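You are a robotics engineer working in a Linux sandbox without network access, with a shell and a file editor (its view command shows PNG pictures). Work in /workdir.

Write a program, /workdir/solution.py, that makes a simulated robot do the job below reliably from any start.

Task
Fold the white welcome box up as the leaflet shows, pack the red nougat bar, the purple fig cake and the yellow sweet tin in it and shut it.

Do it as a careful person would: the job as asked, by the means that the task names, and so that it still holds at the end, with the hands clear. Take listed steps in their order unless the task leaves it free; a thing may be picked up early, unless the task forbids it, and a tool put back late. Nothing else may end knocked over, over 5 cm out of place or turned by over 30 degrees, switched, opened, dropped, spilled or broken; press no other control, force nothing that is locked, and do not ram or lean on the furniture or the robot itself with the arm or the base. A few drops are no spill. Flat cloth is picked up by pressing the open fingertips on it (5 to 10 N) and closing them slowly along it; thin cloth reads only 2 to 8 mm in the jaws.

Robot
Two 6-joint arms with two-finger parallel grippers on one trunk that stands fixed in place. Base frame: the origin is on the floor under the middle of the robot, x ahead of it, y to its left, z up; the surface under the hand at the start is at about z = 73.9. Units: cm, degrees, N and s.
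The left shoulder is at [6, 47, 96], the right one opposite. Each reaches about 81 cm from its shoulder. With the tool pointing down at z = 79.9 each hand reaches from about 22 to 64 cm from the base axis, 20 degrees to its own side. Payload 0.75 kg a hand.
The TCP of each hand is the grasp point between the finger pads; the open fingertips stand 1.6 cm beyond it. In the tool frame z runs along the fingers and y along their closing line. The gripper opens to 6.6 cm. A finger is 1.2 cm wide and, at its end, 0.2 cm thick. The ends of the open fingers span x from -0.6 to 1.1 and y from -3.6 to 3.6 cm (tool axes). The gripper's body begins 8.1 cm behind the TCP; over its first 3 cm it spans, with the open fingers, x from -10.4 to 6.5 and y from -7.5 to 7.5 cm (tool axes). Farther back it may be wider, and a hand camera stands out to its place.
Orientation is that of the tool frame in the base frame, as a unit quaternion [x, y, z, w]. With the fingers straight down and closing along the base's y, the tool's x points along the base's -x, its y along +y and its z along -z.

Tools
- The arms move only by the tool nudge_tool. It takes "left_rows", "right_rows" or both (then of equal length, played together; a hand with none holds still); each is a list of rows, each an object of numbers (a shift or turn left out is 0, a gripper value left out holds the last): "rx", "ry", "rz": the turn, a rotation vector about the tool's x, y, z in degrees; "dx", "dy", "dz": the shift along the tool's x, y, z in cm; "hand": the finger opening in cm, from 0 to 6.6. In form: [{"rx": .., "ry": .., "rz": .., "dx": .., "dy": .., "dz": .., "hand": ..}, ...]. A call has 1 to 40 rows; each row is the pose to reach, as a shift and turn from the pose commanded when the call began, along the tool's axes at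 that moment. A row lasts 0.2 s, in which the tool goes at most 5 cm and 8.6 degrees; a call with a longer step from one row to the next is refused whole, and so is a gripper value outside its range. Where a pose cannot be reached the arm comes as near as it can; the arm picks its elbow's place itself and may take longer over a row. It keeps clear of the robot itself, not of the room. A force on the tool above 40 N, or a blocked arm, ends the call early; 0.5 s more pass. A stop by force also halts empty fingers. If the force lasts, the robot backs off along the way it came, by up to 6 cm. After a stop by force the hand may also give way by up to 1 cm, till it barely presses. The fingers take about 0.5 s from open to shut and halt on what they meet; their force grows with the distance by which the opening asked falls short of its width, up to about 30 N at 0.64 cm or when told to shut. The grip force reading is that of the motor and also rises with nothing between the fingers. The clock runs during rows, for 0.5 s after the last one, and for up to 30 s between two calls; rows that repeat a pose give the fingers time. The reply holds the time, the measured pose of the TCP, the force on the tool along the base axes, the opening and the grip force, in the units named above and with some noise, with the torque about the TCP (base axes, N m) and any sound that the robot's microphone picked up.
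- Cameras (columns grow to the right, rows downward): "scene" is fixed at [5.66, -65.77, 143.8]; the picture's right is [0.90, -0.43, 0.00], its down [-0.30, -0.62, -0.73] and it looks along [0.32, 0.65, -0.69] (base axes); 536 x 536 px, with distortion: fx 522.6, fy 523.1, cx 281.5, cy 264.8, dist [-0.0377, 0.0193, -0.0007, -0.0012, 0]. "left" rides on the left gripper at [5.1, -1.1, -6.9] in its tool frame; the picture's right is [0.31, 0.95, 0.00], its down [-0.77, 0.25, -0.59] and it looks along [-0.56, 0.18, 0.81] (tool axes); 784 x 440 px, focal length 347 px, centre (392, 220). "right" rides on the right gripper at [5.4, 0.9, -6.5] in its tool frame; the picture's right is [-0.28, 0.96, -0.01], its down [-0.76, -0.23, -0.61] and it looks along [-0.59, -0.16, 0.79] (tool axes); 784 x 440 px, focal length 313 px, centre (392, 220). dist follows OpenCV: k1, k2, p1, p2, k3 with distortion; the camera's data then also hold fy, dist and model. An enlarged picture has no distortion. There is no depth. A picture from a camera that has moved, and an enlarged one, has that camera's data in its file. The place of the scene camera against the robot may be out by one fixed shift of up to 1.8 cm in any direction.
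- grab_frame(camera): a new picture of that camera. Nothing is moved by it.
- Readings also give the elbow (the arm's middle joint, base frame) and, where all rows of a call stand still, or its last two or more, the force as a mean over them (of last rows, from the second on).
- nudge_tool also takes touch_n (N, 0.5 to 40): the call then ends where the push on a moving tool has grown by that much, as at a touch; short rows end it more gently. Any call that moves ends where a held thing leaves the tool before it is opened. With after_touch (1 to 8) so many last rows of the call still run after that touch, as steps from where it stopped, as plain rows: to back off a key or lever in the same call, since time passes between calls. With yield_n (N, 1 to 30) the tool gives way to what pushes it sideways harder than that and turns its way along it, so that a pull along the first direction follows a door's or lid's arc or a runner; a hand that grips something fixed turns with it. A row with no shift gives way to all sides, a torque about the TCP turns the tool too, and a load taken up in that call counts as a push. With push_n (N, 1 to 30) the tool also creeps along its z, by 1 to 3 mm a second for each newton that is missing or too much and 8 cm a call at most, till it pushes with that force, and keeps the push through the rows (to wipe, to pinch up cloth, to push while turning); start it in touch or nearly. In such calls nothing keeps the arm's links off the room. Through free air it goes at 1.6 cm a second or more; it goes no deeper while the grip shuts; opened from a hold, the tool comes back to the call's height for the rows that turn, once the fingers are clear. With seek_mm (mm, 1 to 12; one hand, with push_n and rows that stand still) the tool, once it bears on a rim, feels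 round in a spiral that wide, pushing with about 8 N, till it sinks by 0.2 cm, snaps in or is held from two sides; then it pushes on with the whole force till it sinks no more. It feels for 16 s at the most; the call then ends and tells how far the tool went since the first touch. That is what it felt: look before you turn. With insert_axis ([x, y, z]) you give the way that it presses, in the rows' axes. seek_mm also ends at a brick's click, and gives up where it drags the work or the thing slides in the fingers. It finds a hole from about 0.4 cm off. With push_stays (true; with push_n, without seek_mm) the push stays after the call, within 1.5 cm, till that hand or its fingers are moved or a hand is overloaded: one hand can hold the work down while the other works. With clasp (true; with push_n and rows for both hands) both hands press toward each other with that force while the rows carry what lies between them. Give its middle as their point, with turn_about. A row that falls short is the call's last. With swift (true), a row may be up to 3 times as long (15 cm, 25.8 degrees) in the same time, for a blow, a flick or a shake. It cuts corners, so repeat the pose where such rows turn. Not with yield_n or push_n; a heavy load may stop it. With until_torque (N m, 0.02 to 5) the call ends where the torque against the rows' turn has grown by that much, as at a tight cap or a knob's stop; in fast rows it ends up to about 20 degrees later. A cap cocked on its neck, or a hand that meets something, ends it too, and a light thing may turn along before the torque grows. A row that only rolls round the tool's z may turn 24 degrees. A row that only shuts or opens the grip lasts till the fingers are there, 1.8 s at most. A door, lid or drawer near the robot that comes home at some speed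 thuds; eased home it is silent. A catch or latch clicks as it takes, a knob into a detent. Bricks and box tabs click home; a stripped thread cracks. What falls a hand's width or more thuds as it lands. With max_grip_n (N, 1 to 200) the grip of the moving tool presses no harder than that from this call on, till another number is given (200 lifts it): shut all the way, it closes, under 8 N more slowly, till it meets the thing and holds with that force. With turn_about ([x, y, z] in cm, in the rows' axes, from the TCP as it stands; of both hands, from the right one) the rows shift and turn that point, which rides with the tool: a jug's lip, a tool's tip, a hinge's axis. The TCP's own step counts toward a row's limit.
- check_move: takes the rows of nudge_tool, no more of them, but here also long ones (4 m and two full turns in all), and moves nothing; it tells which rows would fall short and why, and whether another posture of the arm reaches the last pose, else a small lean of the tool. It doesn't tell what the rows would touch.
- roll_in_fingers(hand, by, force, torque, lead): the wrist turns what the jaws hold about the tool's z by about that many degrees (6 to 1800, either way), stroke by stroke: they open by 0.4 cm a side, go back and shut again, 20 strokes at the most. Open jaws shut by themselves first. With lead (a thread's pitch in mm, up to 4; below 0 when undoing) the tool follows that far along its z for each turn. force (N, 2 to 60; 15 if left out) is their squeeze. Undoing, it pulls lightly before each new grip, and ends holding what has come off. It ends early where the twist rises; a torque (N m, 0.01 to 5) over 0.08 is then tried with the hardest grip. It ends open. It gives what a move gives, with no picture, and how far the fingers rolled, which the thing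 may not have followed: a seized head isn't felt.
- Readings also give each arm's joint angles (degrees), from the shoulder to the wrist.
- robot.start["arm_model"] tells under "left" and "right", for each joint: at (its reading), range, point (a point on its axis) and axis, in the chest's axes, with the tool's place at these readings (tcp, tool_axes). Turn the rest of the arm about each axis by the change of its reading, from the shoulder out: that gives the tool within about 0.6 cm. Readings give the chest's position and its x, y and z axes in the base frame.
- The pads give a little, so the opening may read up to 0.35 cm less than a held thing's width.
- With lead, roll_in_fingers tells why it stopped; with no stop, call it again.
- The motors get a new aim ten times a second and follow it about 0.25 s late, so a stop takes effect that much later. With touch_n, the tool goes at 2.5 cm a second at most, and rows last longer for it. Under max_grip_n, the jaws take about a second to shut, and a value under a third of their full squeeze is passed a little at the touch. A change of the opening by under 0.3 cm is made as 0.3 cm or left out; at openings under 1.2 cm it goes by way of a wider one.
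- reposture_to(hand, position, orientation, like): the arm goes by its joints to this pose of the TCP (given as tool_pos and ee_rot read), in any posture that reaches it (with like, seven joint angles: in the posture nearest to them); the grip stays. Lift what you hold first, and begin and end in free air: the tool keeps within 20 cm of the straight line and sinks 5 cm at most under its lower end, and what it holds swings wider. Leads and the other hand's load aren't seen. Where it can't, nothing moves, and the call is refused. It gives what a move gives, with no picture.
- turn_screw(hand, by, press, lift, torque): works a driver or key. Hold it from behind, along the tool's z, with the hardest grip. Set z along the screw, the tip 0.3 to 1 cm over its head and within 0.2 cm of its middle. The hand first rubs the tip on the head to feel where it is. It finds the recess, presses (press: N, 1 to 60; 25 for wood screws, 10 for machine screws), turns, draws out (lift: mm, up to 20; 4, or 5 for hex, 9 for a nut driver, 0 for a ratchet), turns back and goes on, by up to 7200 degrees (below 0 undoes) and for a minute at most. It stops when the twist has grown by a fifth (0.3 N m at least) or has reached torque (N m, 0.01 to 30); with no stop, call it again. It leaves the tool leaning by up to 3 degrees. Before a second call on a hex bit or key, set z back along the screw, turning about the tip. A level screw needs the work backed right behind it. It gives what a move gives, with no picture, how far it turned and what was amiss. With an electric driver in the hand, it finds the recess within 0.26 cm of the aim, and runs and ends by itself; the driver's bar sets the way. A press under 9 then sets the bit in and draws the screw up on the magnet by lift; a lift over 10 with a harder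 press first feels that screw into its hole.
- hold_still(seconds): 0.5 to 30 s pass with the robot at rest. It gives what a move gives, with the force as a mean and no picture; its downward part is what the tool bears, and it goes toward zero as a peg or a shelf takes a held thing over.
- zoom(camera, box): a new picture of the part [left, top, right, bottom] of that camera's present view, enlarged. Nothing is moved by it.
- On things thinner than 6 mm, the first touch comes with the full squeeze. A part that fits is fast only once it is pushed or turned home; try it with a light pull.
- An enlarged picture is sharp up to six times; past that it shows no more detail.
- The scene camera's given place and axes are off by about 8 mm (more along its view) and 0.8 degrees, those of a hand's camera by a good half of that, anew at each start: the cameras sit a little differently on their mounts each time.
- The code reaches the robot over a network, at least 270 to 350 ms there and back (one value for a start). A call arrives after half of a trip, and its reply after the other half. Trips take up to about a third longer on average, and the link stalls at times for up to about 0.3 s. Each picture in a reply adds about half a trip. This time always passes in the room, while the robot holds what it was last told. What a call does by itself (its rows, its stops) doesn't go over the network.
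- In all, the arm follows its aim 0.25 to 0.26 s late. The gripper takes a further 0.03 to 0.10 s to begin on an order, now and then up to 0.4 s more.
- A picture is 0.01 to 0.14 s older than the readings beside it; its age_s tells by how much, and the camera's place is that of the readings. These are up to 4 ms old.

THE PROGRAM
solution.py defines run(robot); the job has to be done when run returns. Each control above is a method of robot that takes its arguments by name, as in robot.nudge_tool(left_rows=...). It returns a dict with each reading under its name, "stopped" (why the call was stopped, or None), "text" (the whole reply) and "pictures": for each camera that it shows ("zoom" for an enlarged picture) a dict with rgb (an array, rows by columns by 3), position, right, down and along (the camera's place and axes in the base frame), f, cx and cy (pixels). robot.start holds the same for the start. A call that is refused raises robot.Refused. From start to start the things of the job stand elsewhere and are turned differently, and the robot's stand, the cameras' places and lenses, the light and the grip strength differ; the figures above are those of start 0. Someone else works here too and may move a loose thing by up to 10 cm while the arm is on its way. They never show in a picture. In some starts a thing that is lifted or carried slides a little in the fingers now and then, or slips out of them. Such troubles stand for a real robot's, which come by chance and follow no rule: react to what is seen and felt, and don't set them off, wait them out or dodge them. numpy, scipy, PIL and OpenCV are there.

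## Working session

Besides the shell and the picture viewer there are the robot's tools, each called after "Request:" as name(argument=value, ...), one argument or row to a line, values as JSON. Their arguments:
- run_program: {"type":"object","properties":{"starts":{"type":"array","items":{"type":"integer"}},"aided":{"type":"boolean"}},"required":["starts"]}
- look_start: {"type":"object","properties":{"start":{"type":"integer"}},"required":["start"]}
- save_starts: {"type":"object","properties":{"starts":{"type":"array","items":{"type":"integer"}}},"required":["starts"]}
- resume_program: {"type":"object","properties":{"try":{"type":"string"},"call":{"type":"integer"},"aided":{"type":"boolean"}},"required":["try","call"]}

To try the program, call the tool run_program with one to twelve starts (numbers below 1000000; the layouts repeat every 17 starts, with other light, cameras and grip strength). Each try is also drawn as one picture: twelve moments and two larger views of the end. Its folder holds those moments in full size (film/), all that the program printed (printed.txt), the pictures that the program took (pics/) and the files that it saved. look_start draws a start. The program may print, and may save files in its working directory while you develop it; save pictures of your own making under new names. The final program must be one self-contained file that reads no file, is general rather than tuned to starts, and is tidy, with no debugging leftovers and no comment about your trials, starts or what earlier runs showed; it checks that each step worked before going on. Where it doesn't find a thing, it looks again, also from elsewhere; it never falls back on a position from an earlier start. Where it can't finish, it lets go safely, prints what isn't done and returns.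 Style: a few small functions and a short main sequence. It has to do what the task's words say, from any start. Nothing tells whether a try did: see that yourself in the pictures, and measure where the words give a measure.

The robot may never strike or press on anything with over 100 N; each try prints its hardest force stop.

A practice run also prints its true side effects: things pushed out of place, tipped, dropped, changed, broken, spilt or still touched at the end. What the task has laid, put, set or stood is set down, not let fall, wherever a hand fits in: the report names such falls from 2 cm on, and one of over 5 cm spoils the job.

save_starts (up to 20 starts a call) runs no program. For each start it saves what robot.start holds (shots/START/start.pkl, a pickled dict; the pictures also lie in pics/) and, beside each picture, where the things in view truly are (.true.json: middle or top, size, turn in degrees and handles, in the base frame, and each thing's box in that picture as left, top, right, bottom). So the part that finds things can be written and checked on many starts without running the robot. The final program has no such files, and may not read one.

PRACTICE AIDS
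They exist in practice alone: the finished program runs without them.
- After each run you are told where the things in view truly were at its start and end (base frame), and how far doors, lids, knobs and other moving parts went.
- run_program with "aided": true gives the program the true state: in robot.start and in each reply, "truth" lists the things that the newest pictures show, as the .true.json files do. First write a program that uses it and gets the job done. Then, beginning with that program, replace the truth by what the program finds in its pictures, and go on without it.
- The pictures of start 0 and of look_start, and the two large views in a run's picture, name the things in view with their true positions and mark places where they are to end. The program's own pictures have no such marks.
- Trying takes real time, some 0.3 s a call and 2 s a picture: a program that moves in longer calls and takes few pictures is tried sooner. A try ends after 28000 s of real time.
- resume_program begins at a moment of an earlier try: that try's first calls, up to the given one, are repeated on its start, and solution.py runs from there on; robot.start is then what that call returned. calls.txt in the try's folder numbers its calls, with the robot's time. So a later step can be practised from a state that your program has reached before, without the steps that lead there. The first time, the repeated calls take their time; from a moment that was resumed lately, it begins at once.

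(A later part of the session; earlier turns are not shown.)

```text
truly, at the start (base frame, cm): white welcome box middle [29.3, -5.9, 74.2], turned 151.0 degrees; red nougat bar middle [33.3, 34.6, 75.0], turned -46.0 degrees; white welcome box inside top [29.2, -6.1, 74.4], turned 151.0 degrees; purple fig cake middle [49.8, 8.0, 75.1], turned -93.0 degrees; yellow sweet tin middle [39.7, 20.4, 75.1], turned 60.0 degrees; tennis ball middle [57.2, 23.2, 77.8], turned 145.0 degrees; blue trinket dish middle [57.2, 23.2, 75.1], turned -35.0 degrees; white welcome box inner wall middle [37.5, 9.0, 74.2], turned to -0.0 degrees (shut 90.0, open 0.0); white welcome box front wall middle [34.7, 3.9, 74.2], turned to -0.0 degrees (shut 90.0, open 0.0); white welcome box right side middle [19.9, -0.8, 74.2], turned to -0.0 degrees (shut 90.0, open 0.0); white welcome box wall top middle [36.1, 6.5, 74.2], turned to -0.0 degrees (shut 90.0, open 0.0); white welcome box right front ear middle [25.3, 9.1, 74.2], turned to -0.0 degrees (shut 90.0, open 0.0); white welcome box left side middle [38.7, -11.1, 74.2], turned to -0.0 degrees (shut 90.0, open 0.0); white welcome box left front ear middle [44.1, -1.2, 74.2], turned to -0.0 degrees (shut 90.0, open 0.0); white welcome box back wall middle [23.9, -15.8, 74.2], turned to -0.0 degrees (shut 90.0, open 0.0); white welcome box left back ear middle [33.3, -20.9, 74.2], turned to 0.0 degrees (shut 90.0, open 0.0)
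truly, at the end (base frame, cm): white welcome box wall top middle [36.0, 10.0, 79.3], turned to 86.0 degrees (shut 90.0, open 0.0); white welcome box front wall middle [36.0, 10.3, 76.8], turned to 89.5 degrees (shut 90.0, open 0.0); white welcome box inner wall middle [36.0, 9.6, 76.9], turned to 93.2 degrees (shut 90.0, open 0.0); white welcome box lid middle [36.2, 0.9, 79.0], turned to 94.6 degrees (shut 90.0, open 0.0); white welcome box right side middle [28.0, 1.4, 76.8], turned to 89.6 degrees (shut 90.0, open 0.0); white welcome box right lid wing middle [28.7, 1.0, 77.0], turned to 94.9 degrees (shut 90.0, open 0.0); white welcome box left lid wing middle [43.7, 1.4, 77.0], turned to 96.6 degrees (shut 90.0, open 0.0); white welcome box left side middle [44.3, 1.9, 76.8], turned to 89.7 degrees (shut 90.0, open 0.0); tennis ball middle [57.2, 23.2, 77.8], turned 145.0 degrees; blue trinket dish middle [57.2, 23.2, 75.1], turned -35.0 degrees; white welcome box back wall middle [36.4, -7.1, 76.8], turned to 87.7 degrees (shut 90.0, open 0.0); box leaflet middle [64.1, -22.1, 87.3], turned -98.0 degrees
truly, parts that move: white welcome box inner wall turns from 90 (shut) to 0 (open) degrees: -0 at the start, -0 to 106.3 on the way, 93.2 at the end; white welcome box front wall turns from 90 (shut) to 0 (open) degrees: -0 at the start, -0 to 90.5 on the way, 89.5 at the end; white welcome box right side turns from 90 (shut) to 0 (open) degrees: -0 at the start, -0.1 to 138.6 on the way, 89.6 at the end; white welcome box wall top turns from 90 (shut) to 0 (open) degrees: -0 at the start, -0.1 to 96.2 on the way, 86 at the end; white welcome box right front ear turns from 90 (shut) to 0 (open) degrees: -0 at the start, -8.1 to 163.8 on the way, 89.6 at the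 end; white welcome box left side turns from 90 (shut) to 0 (open) degrees: -0 at the start, -0.1 to 137 on the way, 89.7 at the end; white welcome box left front ear turns from 90 (shut) to 0 (open) degrees: -0 at the start, -5 to 163.6 on the way, 89.6 at the end; white welcome box back wall turns from 90 (shut) to 0 (open) degrees: -0 at the start, -8.1 to 90.5 on the way, 87.7 at the end
The box is folded, packed and shut.

start 307: the program ran to its end; ended at 1599 s after 613 calls; force stops 0; side effects: none; picture: runs/079_start307/film.png
truly, at the start (base frame, cm): white welcome box middle [40.7, -24.0, 74.9], turned 162.0 degrees; red nougat bar middle [38.0, 25.9, 75.7], turned -131.0 degrees; white welcome box inside top [40.7, -24.1, 75.0], turned 162.0 degrees; purple fig cake middle [44.0, 9.7, 75.7], turned 175.0 degrees; yellow sweet tin middle [32.3, 7.5, 75.7], turned 10.0 degrees; white welcome box right side middle [30.5, -20.8, 74.9], turned to -0.0 degrees (shut 90.0, open 0.0); white welcome box right front ear middle [33.9, -10.0, 74.9], turned to -0.0 degrees (shut 90.0, open 0.0); white welcome box front wall middle [44.1, -13.3, 74.9], turned to -0.0 degrees (shut 90.0, open 0.0); white welcome box wall top middle [45.0, -10.5, 74.9], turned to -0.0 degrees (shut 90.0, open 0.0); white welcome box right back ear middle [27.1, -31.4, 74.9], turned to 0.0 degrees (shut 90.0, open 0.0); white welcome box back wall middle [37.3, -34.7, 74.9], turned to -0.0 degrees (shut 90.0, open 0.0); white welcome box inner wall middle [45.8, -7.8, 74.9], turned to -0.0 degrees (shut 90.0, open 0.0); white welcome box left side middle [50.9, -27.2, 74.9], turned to -0.0 degrees (shut 90.0, open 0.0); white welcome box left front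 ear middle [54.3, -16.5, 74.9], turned to -0.0 degrees (shut 90.0, open 0.0); white welcome box left back ear middle [47.5, -37.9, 74.9], turned to 0.0 degrees (shut 90.0, open 0.0); white welcome box lid middle [34.1, -44.9, 74.9], turned to 0.0 degrees (shut 90.0, open 0.0)
truly, at the end (base frame, cm): white welcome box wall top middle [36.3, 10.1, 80.0], turned to 85.9 degrees (shut 90.0, open 0.0); white welcome box front wall middle [36.3, 10.4, 77.5], turned to 89.5 degrees (shut 90.0, open 0.0); white welcome box inner wall middle [36.3, 9.7, 77.5], turned to 93.2 degrees (shut 90.0, open 0.0); white welcome box lid middle [36.6, 1.0, 79.7], turned to 94.6 degrees (shut 90.0, open 0.0); white welcome box right side middle [28.5, 1.5, 77.5], turned to 90.5 degrees (shut 90.0, open 0.0); white welcome box right lid wing middle [29.1, 1.0, 77.7], turned to 95.4 degrees (shut 90.0, open 0.0); white welcome box left lid wing middle [44.1, 1.5, 77.7], turned to 96.0 degrees (shut 90.0, open 0.0); white welcome box left side middle [44.8, 2.0, 77.5], turned to 89.6 degrees (shut 90.0, open 0.0); white welcome box back wall middle [36.9, -7.0, 77.5], turned to 87.7 degrees (shut 90.0, open 0.0); tennis ball middle [60.6, 10.1, 78.4], turned 108.0 degrees; blue trinket dish middle [60.6, 10.1, 75.7], turned -72.0 degrees; box leaflet middle [73.9, -24.2, 88.0], turned -84.0 degrees
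truly, parts that move: white welcome box right side turns from 90 (shut) to 0 (open) degrees: -0 at the start, -0.2 to 142 on the way, 90.5 at the end; white welcome box right front ear turns from 90 (shut) to 0 (open) degrees: -0 at the start, -15.8 to 162.5 on the way, 89.6 at the end; white welcome box front wall turns from 90 (shut) to 0 (open) degrees: -0 at the start, -0.2 to 90.5 on the way, 89.5 at the end; white welcome box wall top turns from 90 (shut) to 0 (open) degrees: -0 at the start, -0.1 to 97.9 on the way, 85.9 at the end; white welcome box right back ear turns from 90 (shut) to 0 (open) degrees: 0 at the start, -16.8 to 161.9 on the way, 89.5 at the end; white welcome box back wall turns from 90 (shut) to 0 (open) degrees: -0 at the start, -8.8 to 90.5 on the way, 87.7 at the end; white welcome box inner wall turns from 90 (shut) to 0 (open) degrees: -0 at the start, -0 to 107.3 on the way, 93.2 at the end; white welcome box left side turns from 90 (shut) to 0 (open) degrees: -0 at the start, -0.3 to 142.2 on the way, 89.6 at the end
The box is folded, packed and shut.

start 308: the program ran to its end; ended at 1733 s after 636 calls; force stops 0; side effects: none; picture: runs/079_start308/film.png
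truly, at the start (base frame, cm): white welcome box middle [43.4, -11.7, 74.0], turned 155.0 degrees; red nougat bar middle [33.3, 12.5, 74.8], turned -111.0 degrees; white welcome box inside top [43.3, -11.8, 74.1], turned 155.0 degrees; purple fig cake middle [47.6, 21.5, 74.8], turned 66.0 degrees; yellow sweet tin middle [40.0, 11.4, 74.8], turned 51.0 degrees; white welcome box right side middle [33.7, -7.2, 74.0], turned to -0.0 degrees (shut 90.0, open 0.0); white welcome box right back ear middle [29.0, -17.3, 74.0], turned to 0.0 degrees (shut 90.0, open 0.0); white welcome box back wall middle [38.7, -21.8, 74.0], turned to -0.0 degrees (shut 90.0, open 0.0); white welcome box right front ear middle [38.4, 3.1, 74.0], turned to -0.0 degrees (shut 90.0, open 0.0); white welcome box front wall middle [48.1, -1.5, 74.0], turned to -0.0 degrees (shut 90.0, open 0.0); white welcome box right lid wing middle [25.3, -27.8, 74.0], turned to 0.0 degrees (shut 90.0, open 0.0); white welcome box wall top middle [49.3, 1.2, 74.0], turned to -0.0 degrees (shut 90.0, open 0.0); white welcome box left side middle [53.1, -16.1, 74.0], turned to -0.0 degrees (shut 90.0, open 0.0); white welcome box lid middle [34.2, -31.6, 74.0], turned to 0.0 degrees (shut 90.0, open 0.0); white welcome box left back ear middle [48.4, -26.3, 74.0], turned to 0.0 degrees (shut 90.0, open 0.0); white welcome box inner wall middle [50.5, 3.7, 74.0], turned to -0.0 degrees (shut 90.0, open 0.0)
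truly, at the end (base frame, cm): white welcome box wall top middle [36.1, 10.6, 79.1], turned to 87.5 degrees (shut 90.0, open 0.0); white welcome box front wall middle [36.1, 10.9, 76.5], turned to 89.4 degrees (shut 90.0, open 0.0); white welcome box inner wall middle [36.2, 10.2, 76.6], turned to 91.7 degrees (shut 90.0, open 0.0); white welcome box lid flap middle [36.2, 9.8, 76.3], turned to 85.1 degrees (shut 90.0, open 0.0); white welcome box lid middle [36.4, 1.6, 78.7], turned to 94.6 degrees (shut 90.0, open 0.0); white welcome box right side middle [28.2, 2.0, 76.5], turned to 89.8 degrees (shut 90.0, open 0.0); white welcome box right lid wing middle [28.9, 1.6, 76.8], turned to 95.3 degrees (shut 90.0, open 0.0); white welcome box left lid wing middle [43.9, 2.0, 76.8], turned to 95.1 degrees (shut 90.0, open 0.0); white welcome box left side middle [44.5, 2.5, 76.5], turned to 89.7 degrees (shut 90.0, open 0.0); white welcome box back wall middle [36.6, -6.5, 76.5], turned to 87.7 degrees (shut 90.0, open 0.0); tennis ball middle [65.9, 9.4, 77.5], turned 84.0 degrees; blue trinket dish middle [65.9, 9.4, 74.8], turned -96.0 degrees; box leaflet middle [79.1, -19.2, 87.1], turned -82.0 degrees
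truly, parts that move: white welcome box right side turns from 90 (shut) to 0 (open) degrees: -0 at the start, -0.1 to 134.2 on the way, 89.8 at the end; white welcome box right back ear turns from 90 (shut) to 0 (open) degrees: 0 at the start, 0 to 158.3 on the way, 89.5 at the end; white welcome box back wall turns from 90 (shut) to 0 (open) degrees: -0 at the start, -8.9 to 90.5 on the way, 87.7 at the end; white welcome box right front ear turns from 90 (shut) to 0 (open) degrees: -0 at the start, -1.3 to 161 on the way, 89.6 at the end; white welcome box front wall turns from 90 (shut) to 0 (open) degrees: -0 at the start, -0 to 90.6 on the way, 89.4 at the end; white welcome box right lid wing turns from 90 (shut) to 0 (open) degrees: 0 at the start, 0 to 172 on the way, 95.3 at the end; white welcome box wall top turns from 90 (shut) to 0 (open) degrees: -0 at the start, -0.1 to 95.6 on the way, 87.5 at the end; white welcome box left side turns from 90 (shut) to 0 (open) degrees: -0 at the start, -0.3 to 139.8 on the way, 89.7 at the end
The box is folded, packed and shut.

start 309: the program ran to its end; ended at 1757 s after 668 calls; force stops 0; side effects: none; picture: runs/079_start309/film.png
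truly, at the start (base frame, cm): white welcome box middle [31.2, -18.4, 73.8], turned 170.0 degrees; white welcome box inside top [31.2, -18.6, 74.0], turned 170.0 degrees; purple fig cake middle [37.6, 10.1, 74.7], turned 109.0 degrees; yellow sweet tin middle [40.5, 21.8, 74.7], turned 32.0 degrees; tennis ball middle [50.6, 12.6, 77.4], turned 104.0 degrees; white welcome box left side middle [41.7, -20.3, 73.8], turned to -0.0 degrees (shut 90.0, open 0.0); white welcome box inner wall middle [34.2, -1.7, 73.8], turned to -0.0 degrees (shut 90.0, open 0.0); white welcome box left front ear middle [43.7, -9.3, 73.8], turned to -0.0 degrees (shut 90.0, open 0.0); white welcome box front wall middle [33.2, -7.4, 73.8], turned to -0.0 degrees (shut 90.0, open 0.0); blue trinket dish middle [50.6, 12.6, 74.7], turned -76.0 degrees; white welcome box wall top middle [33.7, -4.5, 73.8], turned to -0.0 degrees (shut 90.0, open 0.0); white welcome box left back ear middle [39.7, -31.3, 73.8], turned to 0.0 degrees (shut 90.0, open 0.0); white welcome box back wall middle [29.2, -29.4, 73.8], turned to -0.0 degrees (shut 90.0, open 0.0); box leaflet middle [59.2, -30.4, 86.9], turned -93.0 degrees; white welcome box right side middle [20.6, -16.5, 73.8], turned to -0.0 degrees (shut 90.0, open 0.0); white welcome box right front ear middle [22.7, -5.4, 73.8], turned to -0.0 degrees (shut 90.0, open 0.0)
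truly, at the end (base frame, cm): white welcome box wall top middle [36.5, 10.1, 78.9], turned to 86.2 degrees (shut 90.0, open 0.0); white welcome box front wall middle [36.5, 10.4, 76.4], turned to 89.5 degrees (shut 90.0, open 0.0); white welcome box inner wall middle [36.5, 9.7, 76.4], turned to 93.0 degrees (shut 90.0, open 0.0); white welcome box lid middle [36.7, 1.0, 78.6], turned to 94.6 degrees (shut 90.0, open 0.0); white welcome box right side middle [28.5, 1.5, 76.4], turned to 90.4 degrees (shut 90.0, open 0.0); white welcome box right lid wing middle [29.1, 1.1, 76.6], turned to 94.7 degrees (shut 90.0, open 0.0); box leaflet middle [59.5, -30.4, 86.9], turned -92.0 degrees; tennis ball middle [50.6, 12.6, 77.4], turned 104.0 degrees; white welcome box left lid wing middle [44.1, 1.4, 76.6], turned to 96.8 degrees (shut 90.0, open 0.0); blue trinket dish middle [50.6, 12.6, 74.7], turned -76.0 degrees; white welcome box left side middle [44.8, 1.9, 76.4], turned to 89.7 degrees (shut 90.0, open 0.0); white welcome box back wall middle [36.9, -7.0, 76.4], turned to 87.7 degrees (shut 90.0, open 0.0)
truly, parts that move: white welcome box left side turns from 90 (shut) to 0 (open) degrees: -0 at the start, -0.2 to 139.7 on the way, 89.7 at the end; white welcome box inner wall turns from 90 (shut) to 0 (open) degrees: -0 at the start, -0.1 to 99.8 on the way, 93 at the end; white welcome box left front ear turns from 90 (shut) to 0 (open) degrees: -0 at the start, -9.9 to 163.5 on the way, 89.6 at the end; white welcome box front wall turns from 90 (shut) to 0 (open) degrees: -0 at the start, -0 to 90.6 on the way, 89.5 at the end; white welcome box wall top turns from 90 (shut) to 0 (open) degrees: -0 at the start, -0.1 to 97.4 on the way, 86.2 at the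 end; white welcome box left back ear turns from 90 (shut) to 0 (open) degrees: 0 at the start, -10.8 to 159.9 on the way, 89.6 at the end; white welcome box back wall turns from 90 (shut) to 0 (open) degrees: -0 at the start, -8.8 to 90.5 on the way, 87.7 at the end; white welcome box right side turns from 90 (shut) to 0 (open) degrees: -0 at the start, -0.1 to 136.3 on the way, 90.4 at the end
The box is folded, packed and shut.

start 310: the program ran to its end; ended at 503 s after 210 calls; force stops 0; side effects: gift back is still touched; gift right dust is still touched; gift left back ear is still touched; picture: runs/079_start310/film.png
truly, at the start (base frame, cm): white welcome box middle [36.8, -10.9, 74.7], turned -161.0 degrees; red nougat bar middle [28.2, 13.5, 75.5], turned -113.0 degrees; white welcome box inside top [36.8, -11.1, 74.9], turned -161.0 degrees; purple fig cake middle [42.7, 16.3, 75.6], turned 82.0 degrees; yellow sweet tin middle [43.0, 25.1, 75.6], turned -114.0 degrees; white welcome box inner wall middle [31.3, 5.1, 74.7], turned to -0.0 degrees (shut 90.0, open 0.0); white welcome box left front ear middle [43.2, 3.2, 74.7], turned to -0.0 degrees (shut 90.0, open 0.0); white welcome box wall top middle [32.2, 2.4, 74.7], turned to -0.0 degrees (shut 90.0, open 0.0); white welcome box front wall middle [33.1, -0.3, 74.7], turned to -0.0 degrees (shut 90.0, open 0.0); white welcome box right side middle [26.6, -14.4, 74.7], turned to -0.0 degrees (shut 90.0, open 0.0); white welcome box right front ear middle [23.0, -3.8, 74.7], turned to -0.0 degrees (shut 90.0, open 0.0); tennis ball middle [66.3, 24.0, 78.3], turned 59.0 degrees; white welcome box right back ear middle [30.2, -25.0, 74.7], turned to 0.0 degrees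 (shut 90.0, open 0.0); white welcome box back wall middle [40.4, -21.6, 74.7], turned to -0.0 degrees (shut 90.0, open 0.0); white welcome box left side middle [46.9, -7.5, 74.7], turned to -0.0 degrees (shut 90.0, open 0.0); blue trinket dish middle [66.3, 24.0, 75.6], turned -121.0 degrees
truly, at the end (base frame, cm): white welcome box middle [20.9, -21.3, 99.7], turned -176.0 degrees; white welcome box inside top [20.9, -21.5, 99.8], turned -176.0 degrees; purple fig cake middle [40.5, 33.0, 75.6], turned 90.0 degrees; yellow sweet tin middle [34.9, 42.2, 75.6], turned -88.0 degrees; white welcome box left back ear middle [31.6, -31.3, 104.4], turned to 23.3 degrees (shut 90.0, open 0.0); white welcome box left side middle [31.4, -20.7, 101.7], turned to -1.1 degrees (shut 90.0, open 0.0); white welcome box left lid wing middle [31.7, -42.8, 102.5], turned to 0.1 degrees (shut 90.0, open 0.0); white welcome box back wall middle [21.4, -32.5, 101.1], turned to -5.6 degrees (shut 90.0, open 0.0); white welcome box lid middle [22.2, -43.1, 100.7], turned to -6.9 degrees (shut 90.0, open 0.0); white welcome box left front ear middle [31.0, -9.5, 100.0], turned to 0.0 degrees (shut 90.0, open 0.0); white welcome box right back ear middle [10.8, -33.1, 99.3], turned to 1.2 degrees (shut 90.0, open 0.0); white welcome box lid flap middle [23.0, -53.3, 100.0], turned to 0.0 degrees (shut 90.0, open 0.0); white welcome box right lid wing middle [12.7, -44.1, 98.8], turned to -0.0 degrees (shut 90.0, open 0.0); white welcome box right side middle [10.4, -22.0, 97.6], turned to 0.1 degrees (shut 90.0, open 0.0); white welcome box front wall middle [20.5, -10.3, 98.0], turned to -0.0 degrees (shut 90.0, open 0.0); white welcome box wall top middle [20.4, -7.4, 97.5], turned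 to 0.2 degrees (shut 90.0, open 0.0)
truly, parts that move: white welcome box inner wall turns from 90 (shut) to 0 (open) degrees: -0 at the start, -0 to 0.1 on the way, 0 at the end; white welcome box left front ear turns from 90 (shut) to 0 (open) degrees: -0 at the start, -0 to 0.1 on the way, 0 at the end; white welcome box wall top turns from 90 (shut) to 0 (open) degrees: -0 at the start, -0.1 to 0.2 on the way, 0.2 at the end; white welcome box front wall turns from 90 (shut) to 0 (open) degrees: -0 at the start, -0 to 0.4 on the way, -0 at the end; white welcome box right side turns from 90 (shut) to 0 (open) degrees: -0 at the start, -0 to 0.1 on the way, 0.1 at the end; white welcome box right front ear turns from 90 (shut) to 0 (open) degrees: -0 at the start, -0 to -0 on the way, 0 at the end; white welcome box right back ear turns from 90 (shut) to 0 (open) degrees: 0 at the start, 0 to 6.2 on the way, 1.2 at the end; white welcome box back wall turns from 90 (shut) to 0 (open) degrees: -0 at the start, -5.6 to 6.6 on the way, -5.6 at the end
Stopped, as the box cannot be made out. Not done: fold the sides up, fold the ears in, roll the front wall over, fold the wings and the flap in, raise the back wall and the lid, pack the sweets, shut the lid

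start 311: the program ran to its end; ended at 1774 s after 680 calls; force stops 0; side effects: none; picture: runs/079_start311/film.png
truly, at the start (base frame, cm): white welcome box middle [44.4, -16.1, 73.9], turned -173.0 degrees; red nougat bar middle [28.2, 9.2, 74.7], turned -108.0 degrees; white welcome box inside top [44.4, -16.3, 74.1], turned -173.0 degrees; purple fig cake middle [44.3, 10.0, 74.8], turned 17.0 degrees; yellow sweet tin middle [34.8, 9.1, 74.8], turned -111.0 degrees; white welcome box right side middle [33.8, -17.5, 73.9], turned to -0.0 degrees (shut 90.0, open 0.0); white welcome box right front ear middle [32.4, -6.3, 73.9], turned to -0.0 degrees (shut 90.0, open 0.0); white welcome box right back ear middle [35.2, -28.6, 73.9], turned to 0.0 degrees (shut 90.0, open 0.0); white welcome box front wall middle [43.0, -5.0, 73.9], turned to -0.0 degrees (shut 90.0, open 0.0); white welcome box back wall middle [45.8, -27.3, 73.9], turned to -0.0 degrees (shut 90.0, open 0.0); white welcome box wall top middle [42.7, -2.1, 73.9], turned to -0.0 degrees (shut 90.0, open 0.0); white welcome box left side middle [55.0, -14.8, 73.9], turned to -0.0 degrees (shut 90.0, open 0.0); white welcome box inner wall middle [42.3, 0.7, 73.9], turned to -0.0 degrees (shut 90.0, open 0.0); tennis ball middle [57.0, 15.3, 77.5], turned 20.0 degrees; white welcome box left front ear middle [53.6, -3.7, 73.9], turned to -0.0 degrees (shut 90.0, open 0.0); white welcome box left back ear middle [56.4, -25.9, 73.9], turned to 0.0 degrees (shut 90.0, open 0.0)
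truly, at the end (base frame, cm): white welcome box wall top middle [36.1, 10.5, 79.0], turned to 87.2 degrees (shut 90.0, open 0.0); white welcome box front wall middle [36.1, 10.8, 76.5], turned to 89.4 degrees (shut 90.0, open 0.0); white welcome box inner wall middle [36.1, 10.1, 76.5], turned to 92.0 degrees (shut 90.0, open 0.0); white welcome box lid middle [36.4, 1.4, 78.7], turned to 94.6 degrees (shut 90.0, open 0.0); white welcome box right side middle [28.2, 2.0, 76.5], turned to 89.7 degrees (shut 90.0, open 0.0); white welcome box right lid wing middle [28.8, 1.5, 76.7], turned to 94.4 degrees (shut 90.0, open 0.0); white welcome box left lid wing middle [43.9, 1.9, 76.7], turned to 94.5 degrees (shut 90.0, open 0.0); white welcome box left side middle [44.5, 2.4, 76.5], turned to 89.7 degrees (shut 90.0, open 0.0); tennis ball middle [57.0, 15.3, 77.5], turned 20.0 degrees; blue trinket dish middle [57.0, 15.3, 74.8], turned -160.0 degrees; white welcome box back wall middle [36.5, -6.6, 76.5], turned to 87.7 degrees (shut 90.0, open 0.0); box leaflet middle [74.0, -15.5, 87.0], turned -93.0 degrees
truly, parts that move: white welcome box right side turns from 90 (shut) to 0 (open) degrees: -0 at the start, -0 to 133.1 on the way, 89.7 at the end; white welcome box right front ear turns from 90 (shut) to 0 (open) degrees: -0 at the start, -1.4 to 161.7 on the way, 89.6 at the end; white welcome box right back ear turns from 90 (shut) to 0 (open) degrees: 0 at the start, -2 to 150.3 on the way, 89.6 at the end; white welcome box front wall turns from 90 (shut) to 0 (open) degrees: -0 at the start, -0.1 to 90.5 on the way, 89.4 at the end; white welcome box back wall turns from 90 (shut) to 0 (open) degrees: -0 at the start, -10.1 to 90.5 on the way, 87.7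 at the end; white welcome box wall top turns from 90 (shut) to 0 (open) degrees: -0 at the start, -0.1 to 97.1 on the way, 87.2 at the end; white welcome box left side turns from 90 (shut) to 0 (open) degrees: -0 at the start, -0.1 to 136.2 on the way, 89.7 at the end; white welcome box inner wall turns from 90 (shut) to 0 (open) degrees: -0 at the start, -0 to 99.9 on the way, 92 at the end
The box is folded, packed and shut.
```

View /workdir/runs/079_start310/film.png

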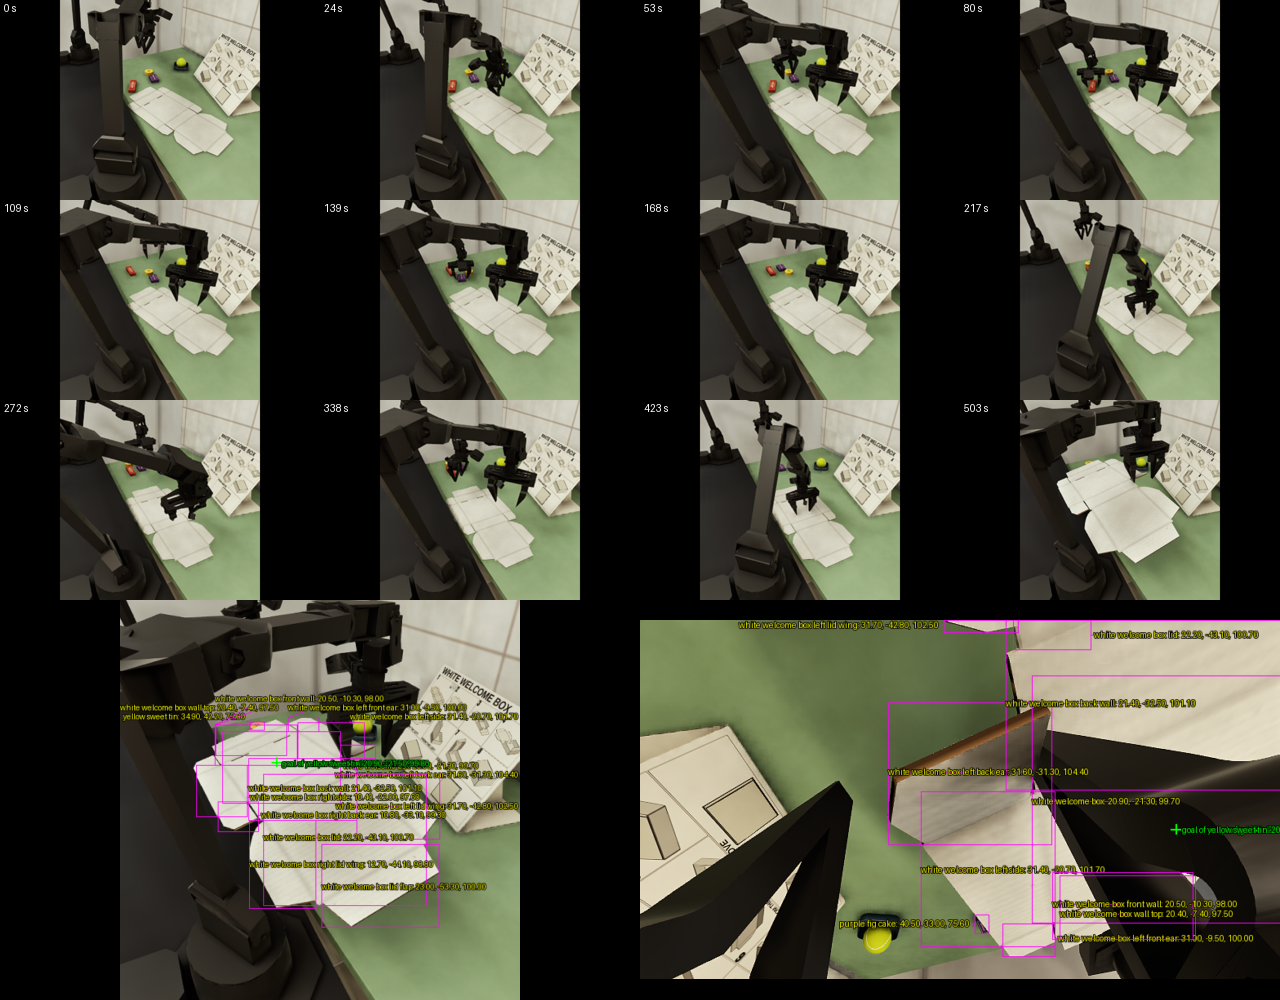

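View /workdir/runs/079_start311/film.png

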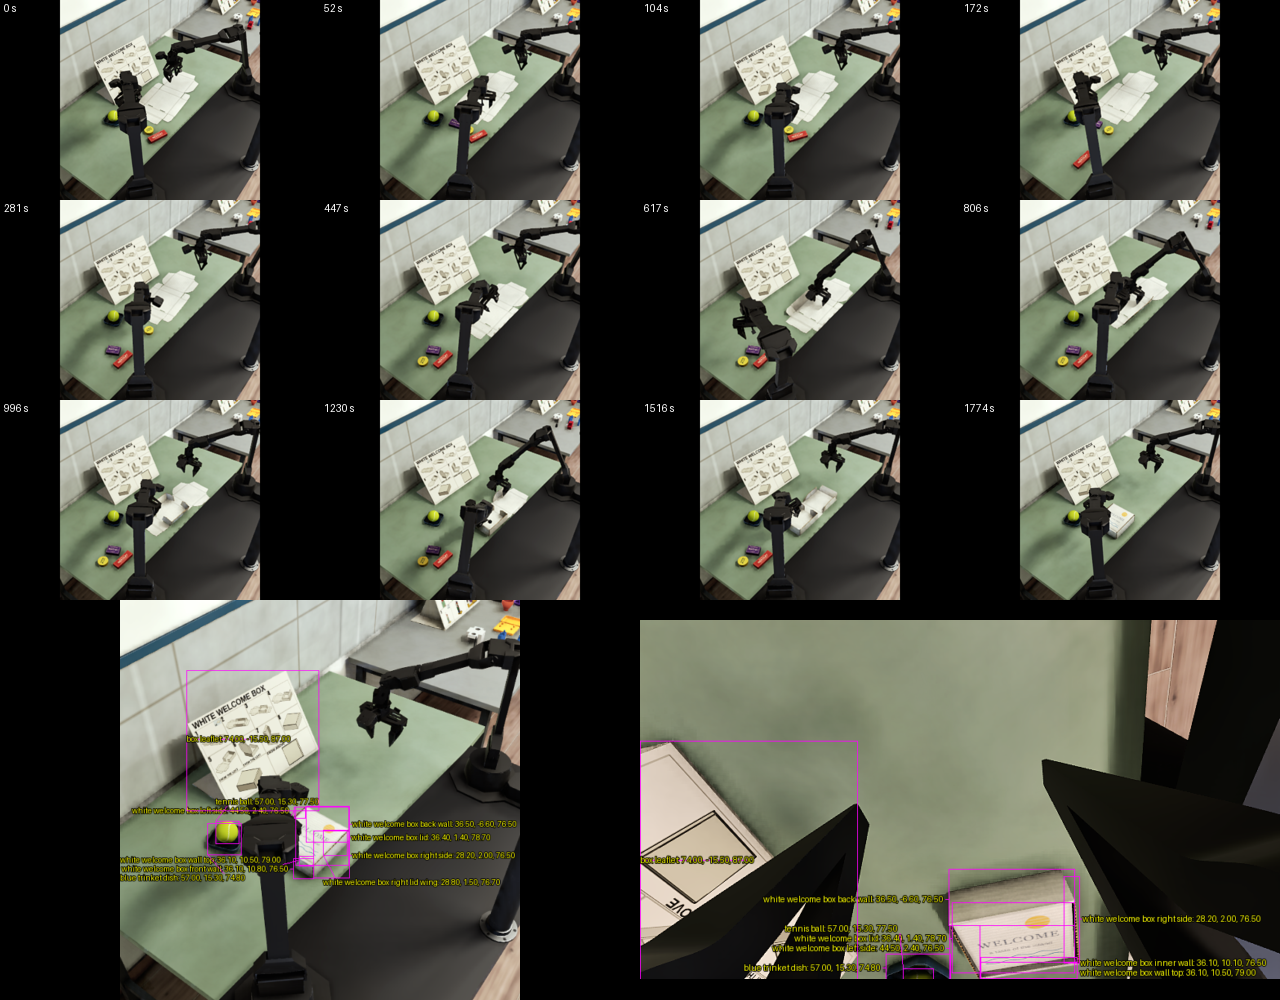

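```bash
cd /workdir; tail -30 runs/079_start310/calls.txt | cut -c1-250; wc -l src/*.py
```

```text
181 416.3 s nudge_tool
182 418.0 s nudge_tool
183 421.1 s nudge_tool
184 423.2 s nudge_tool
185 425.3 s nudge_tool
186 426.8 s nudge_tool
187 429.9 s nudge_tool
188 430.2 s grab_frame
189 434.9 s nudge_tool
190 437.2 s nudge_tool
191 439.5 s nudge_tool
192 444.1 s nudge_tool
193 449.8 s nudge_tool
194 453.9 s nudge_tool
195 455.6 s nudge_tool
196 455.9 s grab_frame
197 460.0 s nudge_tool
198 462.2 s nudge_tool
199 467.9 s nudge_tool
200 475.0 s nudge_tool
201 477.9 s nudge_tool
202 478.3 s grab_frame
203 483.2 s nudge_tool
204 483.6 s grab_frame
205 488.7 s nudge_tool
206 489.1 s grab_frame
207 494.1 s nudge_tool
208 494.5 s grab_frame
209 500.2 s nudge_tool
210 503.1 s nudge_tool
   90 src/a_geom.py
  264 src/b_arm.py
  112 src/c_box.py
  154 src/d_see.py
  167 src/e_track.py
  525 src/f_fold.py
  145 src/g_sweets.py
  124 src/h_main.py
 1581 total
```

```bash
cd /workdir && sed -n 1,270p src/f_fold.py
```

```text
# ---------------------------------------------------------------- handling the box

OWN_SIDE = {'left': 1, 'right': -1}


def withdraw(rig, box, hand, away=20, height=17, aside=0):
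    """Take a hand up and back to where its camera overlooks the box."""
    side, (x, y) = OWN_SIDE[hand], box.T[:2, 3]
    if hand == 'right' and box.folds['front'] > 80 and box.folds['lid'] < 80:
        away += 14                              # the lid is next
    T = pose(aim(-UP, [0, side, 0]), [np.clip(x + aside, 29, 36 - 3 * side), side * max(side * y + away, 3), box.level(height)])
    rig.travel(hand, [T], OPEN, box.level(8))


def look(rig, box, hands, *loose, aside=0):
    """Bring the box up to date from the cameras of some hands, if need be from other places."""
    doubtful = []
    for place in ((20, 17, aside), (16, 25, aside), (28, 22, aside), (18, 20, aside - 5)):
        for hand in hands:
            withdraw(rig, box, hand, *place)
        if track(box, [rig.view(hand) for hand in hands], loose, doubtful):
            return
    raise Failed('the box cannot be made out')


def let_go(rig):
    """Ease the fingers open and draw both hands back."""
    for hand, arm in rig.arms.items():
        T, arm.grip = arm.tip_pose(), arm.width
        keys = [Key(shifted(T @ pose(p=[0, 0, -back]), up * UP), min(arm.width + wider, OPEN), speed=back / 2)
                for back, up, wider in ((0.5, 0.2, 0.35), (0.9, 0.4, 0.35), (1.2, 1.2, 2), (7, 1.2, 2))]
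        with suppress(Stopped):
            rig.move(options={'max_grip_n': 200}, **{hand: keys})


def repeat(rig, stroke, check, tries, what):
    """Do a stroke until the check after it passes."""
    for _ in range(tries):
        try:
            stroke()
        except Stopped:
            log('   !! STOPPED', traceback.format_exc().split('in stroke')[-1][:150], repr(sys.exc_info()[1])[:90])  # DEV
            let_go(rig)
        if check():
            return
    raise Failed(what)


def pinning(box, hand, y, lean=0., toward=0.):
    """Pose of a hand with its open fingertips on the box's middle line, leaning toward its shoulder."""
    way = unit([-toward, OWN_SIDE[hand], 0])
    return pose(aim(-UP - lean * way, way), apply(box.T, [0, y, HALF + 0.5 * lean]))


def pin(rig, hand, T, force=14):
    """Hold the box down at a pose; returns that pose at the height where the fingertips met the card."""
    rig.travel(hand, [shifted(T, UP), T], OPEN, T[2, 3] + 9)
    for forces in ((0, 4, force), [force], [force], [force]):
        rig.move(speed=0.4, **{hand: [Key(T, push=-f * UP) for f in forces]})
        above = rig.arms[hand].lag[2]
        log('~pin', hand, force, round(above, 2), rig.reply[hand + '_contact_force'])  # DEV
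        T = shifted(T, above * UP)
        if abs(above) < 0.1:
            break
    return T


def feel_card(rig, box, hand):
    """Press on the card to learn how far the fingertips truly stand out."""
    T = max((pinning(box, hand, y * OWN_SIDE[hand]) for y in (10, 5, 0, -5)), key=clears_trunk)
    rig.arms[hand].tip[2] += (pin(rig, hand, T) - T)[2, 3]
    rig.move(speed=0.5, **{hand: [T, shifted(T, UP)]})


def slide(rig, box, pins, way):
    """Drag the box under the fingertips of one hand or both through some poses."""
    force, keys = 18 - 4.5 * len(pins), {}
    for hand, T in pins.items():
        T = pin(rig, hand, T, force)
        points = [apply(B @ inv(box.T), T[:3, 3]) for B in [box.T] + way]
        keys[hand] = [Key(pose(T[:3, :3], p), push=force * (0.32 * unit(b - a) - UP))
                      for a, b in zip(points, points[1:]) for p in (a, b)]
    rig.move(speed=1, **keys)
    arms = [rig.arms[hand] for hand in pins]
    for _ in range(2):
        if max(norm(arm.lag[:2]) for arm in arms) > 0.6:
            log('~lag', [arm.lag for arm in arms])  # DEV
            rig.move(**{arm.name: Key(arm.target, push=arm.push - arm.lag * [2, 3, 0]) for arm in arms})
    rig.move(**{hand: [shifted(rig.arms[hand].tip_pose(), z * UP) for z in (0, 1)] for hand in pins})
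    log('~drag', list(pins), way[-1][:2, 3])  # DEV
    box.T = way[-1]
    look(rig, box, list(pins))


def place(rig, box, x, y):
    """Slide the box to a place; as long as its front lies flat, a second hand also turns it square."""
    goal = pose(p=[x, y, box.level(0)])
    for slack in (1, 1, 1, 1.2, 1.4, 1.6, 2):
        off, askew = (goal - box.T)[:3, 3], norm(rotvec(box.T)) > 4 * slack and box.folds['front'] < 10
        if abs(off[0]) < slack and abs(off[1]) < 2 * slack and not askew:
            return
        helpers = [pinning(box, 'left', 16, lean, 0.4) for lean in (0.35, 0.6)]
        helpers = [T for T in helpers if askew and rig.arms['left'].reaches(T, shifted(T, 9 * UP))]
        pins = [T for T in (pinning(box, 'right', at, 0.02 * (16 + at)) for at in (-16, -12, -8, -5)) if clears_trunk(T)]
        if helpers and pins:
            slide(rig, box, {'right': pins[0], 'left': helpers[0]},
                  [blend(box.T, shifted(goal, [0, 3, 0]), t / 4) for t in range(1, 5)] + [goal])
        else:
            slide(rig, box, {'right': pinning(box, 'right', -4)}, [shifted(box.T, off * (0.4 if askew else 1))])
    raise Failed('the box cannot be slid into place')


def take_side(rig, box, hand, along, lean, z):
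    """Grip the near side from above, which also sets it upright."""
    side = OWN_SIDE[hand]
    T = box.T @ pose(aim([0, -lean * side, -1], [0, -side, 0]), [-8.15, along, z])
    rig.travel(hand, [shifted(T, -0.7 * box.T[:3, 0])], 4, box.level(9))
    rig.move(speed=0.3, rest=3, **{hand: Key(T, 0)})
    return T


def leave_side(rig, box, hand, back=6):
    eased = shifted(rig.arms[hand].tip_pose(), 0.2 * UP)
    T = shifted(eased, -0.7 * box.T[:3, 0])
    rig.move(**{hand: [eased, eased, Key(T, 4, speed=0.4), T @ pose(p=[0, 0, -back])]})


def take_front(rig, box, x, y):
    """Grip the front wall with the left hand and slide the box to a place; returns the hand's key for a tipped box."""
    grip, goal = pose(aim([0.25, 0, -1], [-1, 0, 0]), [0, -0.5, 1.9]), pose(p=[x, y, box.level(0)])

    def held(T, tip=0):
        return Key(T @ pose(rot(x=-tip), [0, 8.8, -HALF]) @ grip, 0, -4 * UP)

    rig.travel('left', [held(box.T).T, held(goal).T, held(goal, 15).T], 4, box.level(9))
    rig.move(speed=1, left=[Key(held(box.T).T, 0)] * 5 + [held(goal)])
    box.T = shifted(goal, rig.arms['left'].lag * [1, 1, 0])
    rig.move(left=held(box.T))
    return partial(held, box.T)


def leave_front(rig):
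    T = rig.arms['left'].tip_pose()
    rig.move(left=[Key(T, 3)] * 3 + [shifted(T, 6 * UP)])


# ---------------------------------------------------------------- folding

def pinch(C, R, tilt, back, width, grip, force, z=HALF, pull=0.):
    """Key frame of a hand with one fingertip behind a crease and the other toward the panel's edge."""
    turned = rot(y=-tilt) @ R
    finger = [-back, 0, z + 0.5 * abs(R[2, 0]) + 0.15 * sin(tilt)]
    return Key(C @ pose(turned, finger + np.sign(turned[0, 1]) * turned[:, 1] * width / 2), grip, -force * (UP + pull * C[:3, 0]))


def prise(rig, box, name, along, length, facing, press=16, lean=0., pull=0., held=None):
    """Bend a low panel up: one finger presses behind the crease, the other takes the edge, and the hand rolls.

    If the left hand holds the box, it first tips it, so that the edge comes to lie well up the finger."""
    arm, C, R = rig.arms['right'], box.crease(name, along), aim([0, lean, -1], [0, facing, 0])
    reach, top = length * cos(22 if held else box.folds[name]), 52
    back = min(OPEN - reach - 0.5, 0.9)
    least = (reach - 0.15) * (box.folds[name] > 11)     # keeps the fingertip out of the crease

    def key(tilt, grip, force, z=HALF):
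        return pinch(C, R, tilt, back + 0.8 * bool(held), grip or back + reach - 0.3 * (tilt / 50) ** 2, grip or least, force, z, pull)

    if held:
        ready = pinch(C, R, -20, 5.7 - length, OPEN, OPEN, 0, 2.6)
        rig.travel('right', [ready.T] + [key(tilt, 0, 0).T for tilt in (0, top / 2, top)], OPEN, box.level(8))
        rig.move(speed=1, left=held(11))
        rig.move(speed=0.4, rest=2, right=key(-20, length + 0.8, 0, 2.1))
        rig.move(speed=0.3, right=[key(-1.5, back + reach, force) for force in (2, 5, press)],
                 left=[held(tip) for tip in (7, 3, 0)])
    else:
        wide = min(back + reach + 0.7, OPEN)
        rig.travel('right', [key(tilt, wide, 0, 1).T for tilt in (0, top / 2, top)], wide, box.level(8))
        rig.move(speed=0.3, right=[key(-1.5, wide, force) for force in (0, 5, press)])
    miss = (inv(C) @ (arm.tip_pose() - arm.target))[:3, 3]; peek(rig, 'right')  # DEV
    with suppress(Stopped):                     # the end of the roll is as hard as the arm allows
        rig.move(rest=0, options={'max_grip_n': press / 2},
                 right=[key(tilt, 0, press) for tilt in [-1.5] * 7 + [*np.linspace(0, top, 9)[1:]]])
    log('prise', name, miss, 'w', arm.width, rig.reply['right_grip_force'], peek(rig, 'right', name))  # DEV
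    arm.grip = arm.width + 0.35
    eased = key(top, 0, 0).T
    rig.move(speed=1, rest=10, options={'max_grip_n': 200},
             right=[shifted(eased @ pose(p=[0, 0, -out]), 0.4 * out * UP) for out in (0, 0.5, 0.9)]
             + [key(top - 15, OPEN, 0, 1.3), key(0, OPEN, 0, 1.6)])


def overfold(rig, box, name, along, length, facing, top, roll=45):
    """Fold a raised panel far past upright: one fingertip holds the card down behind it while the hand rolls and shuts."""
    C, R, low = box.crease(name, along), aim(-UP, [0, facing, 0]), box.folds[name]
    back = min(OPEN - length * cos(low) - 0.6, 4.1 if roll > 40 else 5.7)

    def key(a, force, z=HALF):
        if a < 90 + roll:
            tilt = np.interp(a, [low, max(low + 15, 85), 90 + roll], [0, min(7 * back, 0.7 * roll), roll])
            width = length * sin(90 + tilt - a) + back * cos(tilt)
        else:
            x, y = back + back * sin(roll) * cos(a), back * sin(roll) * sin(a)
            tilt, width = atan2(y, x), np.hypot(x, y)
        return pinch(C, R, tilt, back, min(width, OPEN), min(width, OPEN) - sin(a) * force / 100, force, z)

    rig.travel('right', [key(a, 0, 1).T for a in (0, 100, 135)], OPEN, box.level(8))
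    rig.move(speed=0.3, right=[key(0, force) for force in (0, 5, 15)])
    rig.move(speed=0.5, rest=3, right=[key(a, 10 + a / 15) for a in np.linspace(low, top, 12)])
    log('over', name, top, peek(rig, 'right', name), rig.arms['right'].width, rig.reply['right_contact_force'])  # DEV
    rig.move(speed=0.5, right=[key(a, a / 15) for a in np.linspace(top, top / 2, 9)] + [key(0, 0, 1)])


def fold_side(rig, box, sign):
    """Prise a side up, first by its back ear, and overfold it until it stands."""
    side, ear = (name + ('+' if sign > 0 else '-') for name in ('side', 'back ear'))

    def stroke():
        if box.folds[side] > 30:
            place(rig, box, 35.6 - 1.4 * sign, -15.5)
            overfold(rig, box, side, 4.5, 5.15, -sign, 135 if box.folds[side] < 55 else 150)
            return
        place(rig, box, 35.5 - 2 * sign, -14)
        if box.folds[side] > 11:
            prise(rig, box, side, -6, 5.15, -sign)
        elif box.folds[ear] > 14:
            prise(rig, box, side, -10.6, 5, -sign, pull=0.1 + 0.1 * sign)
        else:
            prise(rig, box, ear, sign * 10.9, 5.66, sign, 14, 0.25 * sign)

    def stands():
        look(rig, box, ['right'], angles(side, 0, min(box.folds[side] + 48, 95)), angles(ear, -3, 48), aside=6 * sign - 1)
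        return box.folds[side] > 73

    repeat(rig, stroke, stands, 14, 'a side does not stand up')


def fold_sides(rig, box):
    for sign in (1, -1):
        fold_side(rig, box, sign)


def tuck_ear(rig, box, hand, name):
    """Take an ear round its crease with one finger, the other behind the side, and nip the two together."""
    side = PANELS[name][0]
    C = box.crease(name, np.sign(PANELS[side][1][0]) * 11.4, {side: 86})

    def key(a, away=0):
        middle, down = rot(y=-a / 2) @ UP, [-0.27, -np.sign(C[2, 1]), 0]
        reach = 3.2 * sin(a / 2) - 1.2 - 0.15 * cos(a / 2) - away
        return Key(C @ pose(aim(down, -middle), reach * middle), 6.4 * cos(a / 2) + 0.2)

    rig.travel(hand, [key(-15, 1).T] + [key(a).T for a in (0, 60, 120, 180)], OPEN, box.level(9))
    rig.move(speed=1, rest=3, **{hand: [key(a) for a in np.linspace(-15, 164, 12)]})
    log('tuck', name, peek(rig, hand, name), rig.arms[hand].width, rig.reply[hand + '_grip_force'])  # DEV
    rig.move(speed=1.5, **{hand: [key(a) for a in np.linspace(164, 60, 6)] + [shifted(key(60, 0.5).T, 4 * UP)]})


def fold_ear(rig, box, name, x, y):
    """One hand pins the blank while the other tucks an ear in."""
    hand, helper, at, lean = ('left', 'right', -17, 0.2) if 'front' in name else ('right', 'left', 13, 0.3)

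    def stroke():
        place(rig, box, x, y)
        pin(rig, helper, pinning(box, helper, at, lean))
        tuck_ear(rig, box, hand, name)

    def tucked():
        look(rig, box, [helper, hand], angles(name, 0, 120))
        return box.folds[name] > 78

    repeat(rig, stroke, tucked, 4, 'an ear does not stay in')
```

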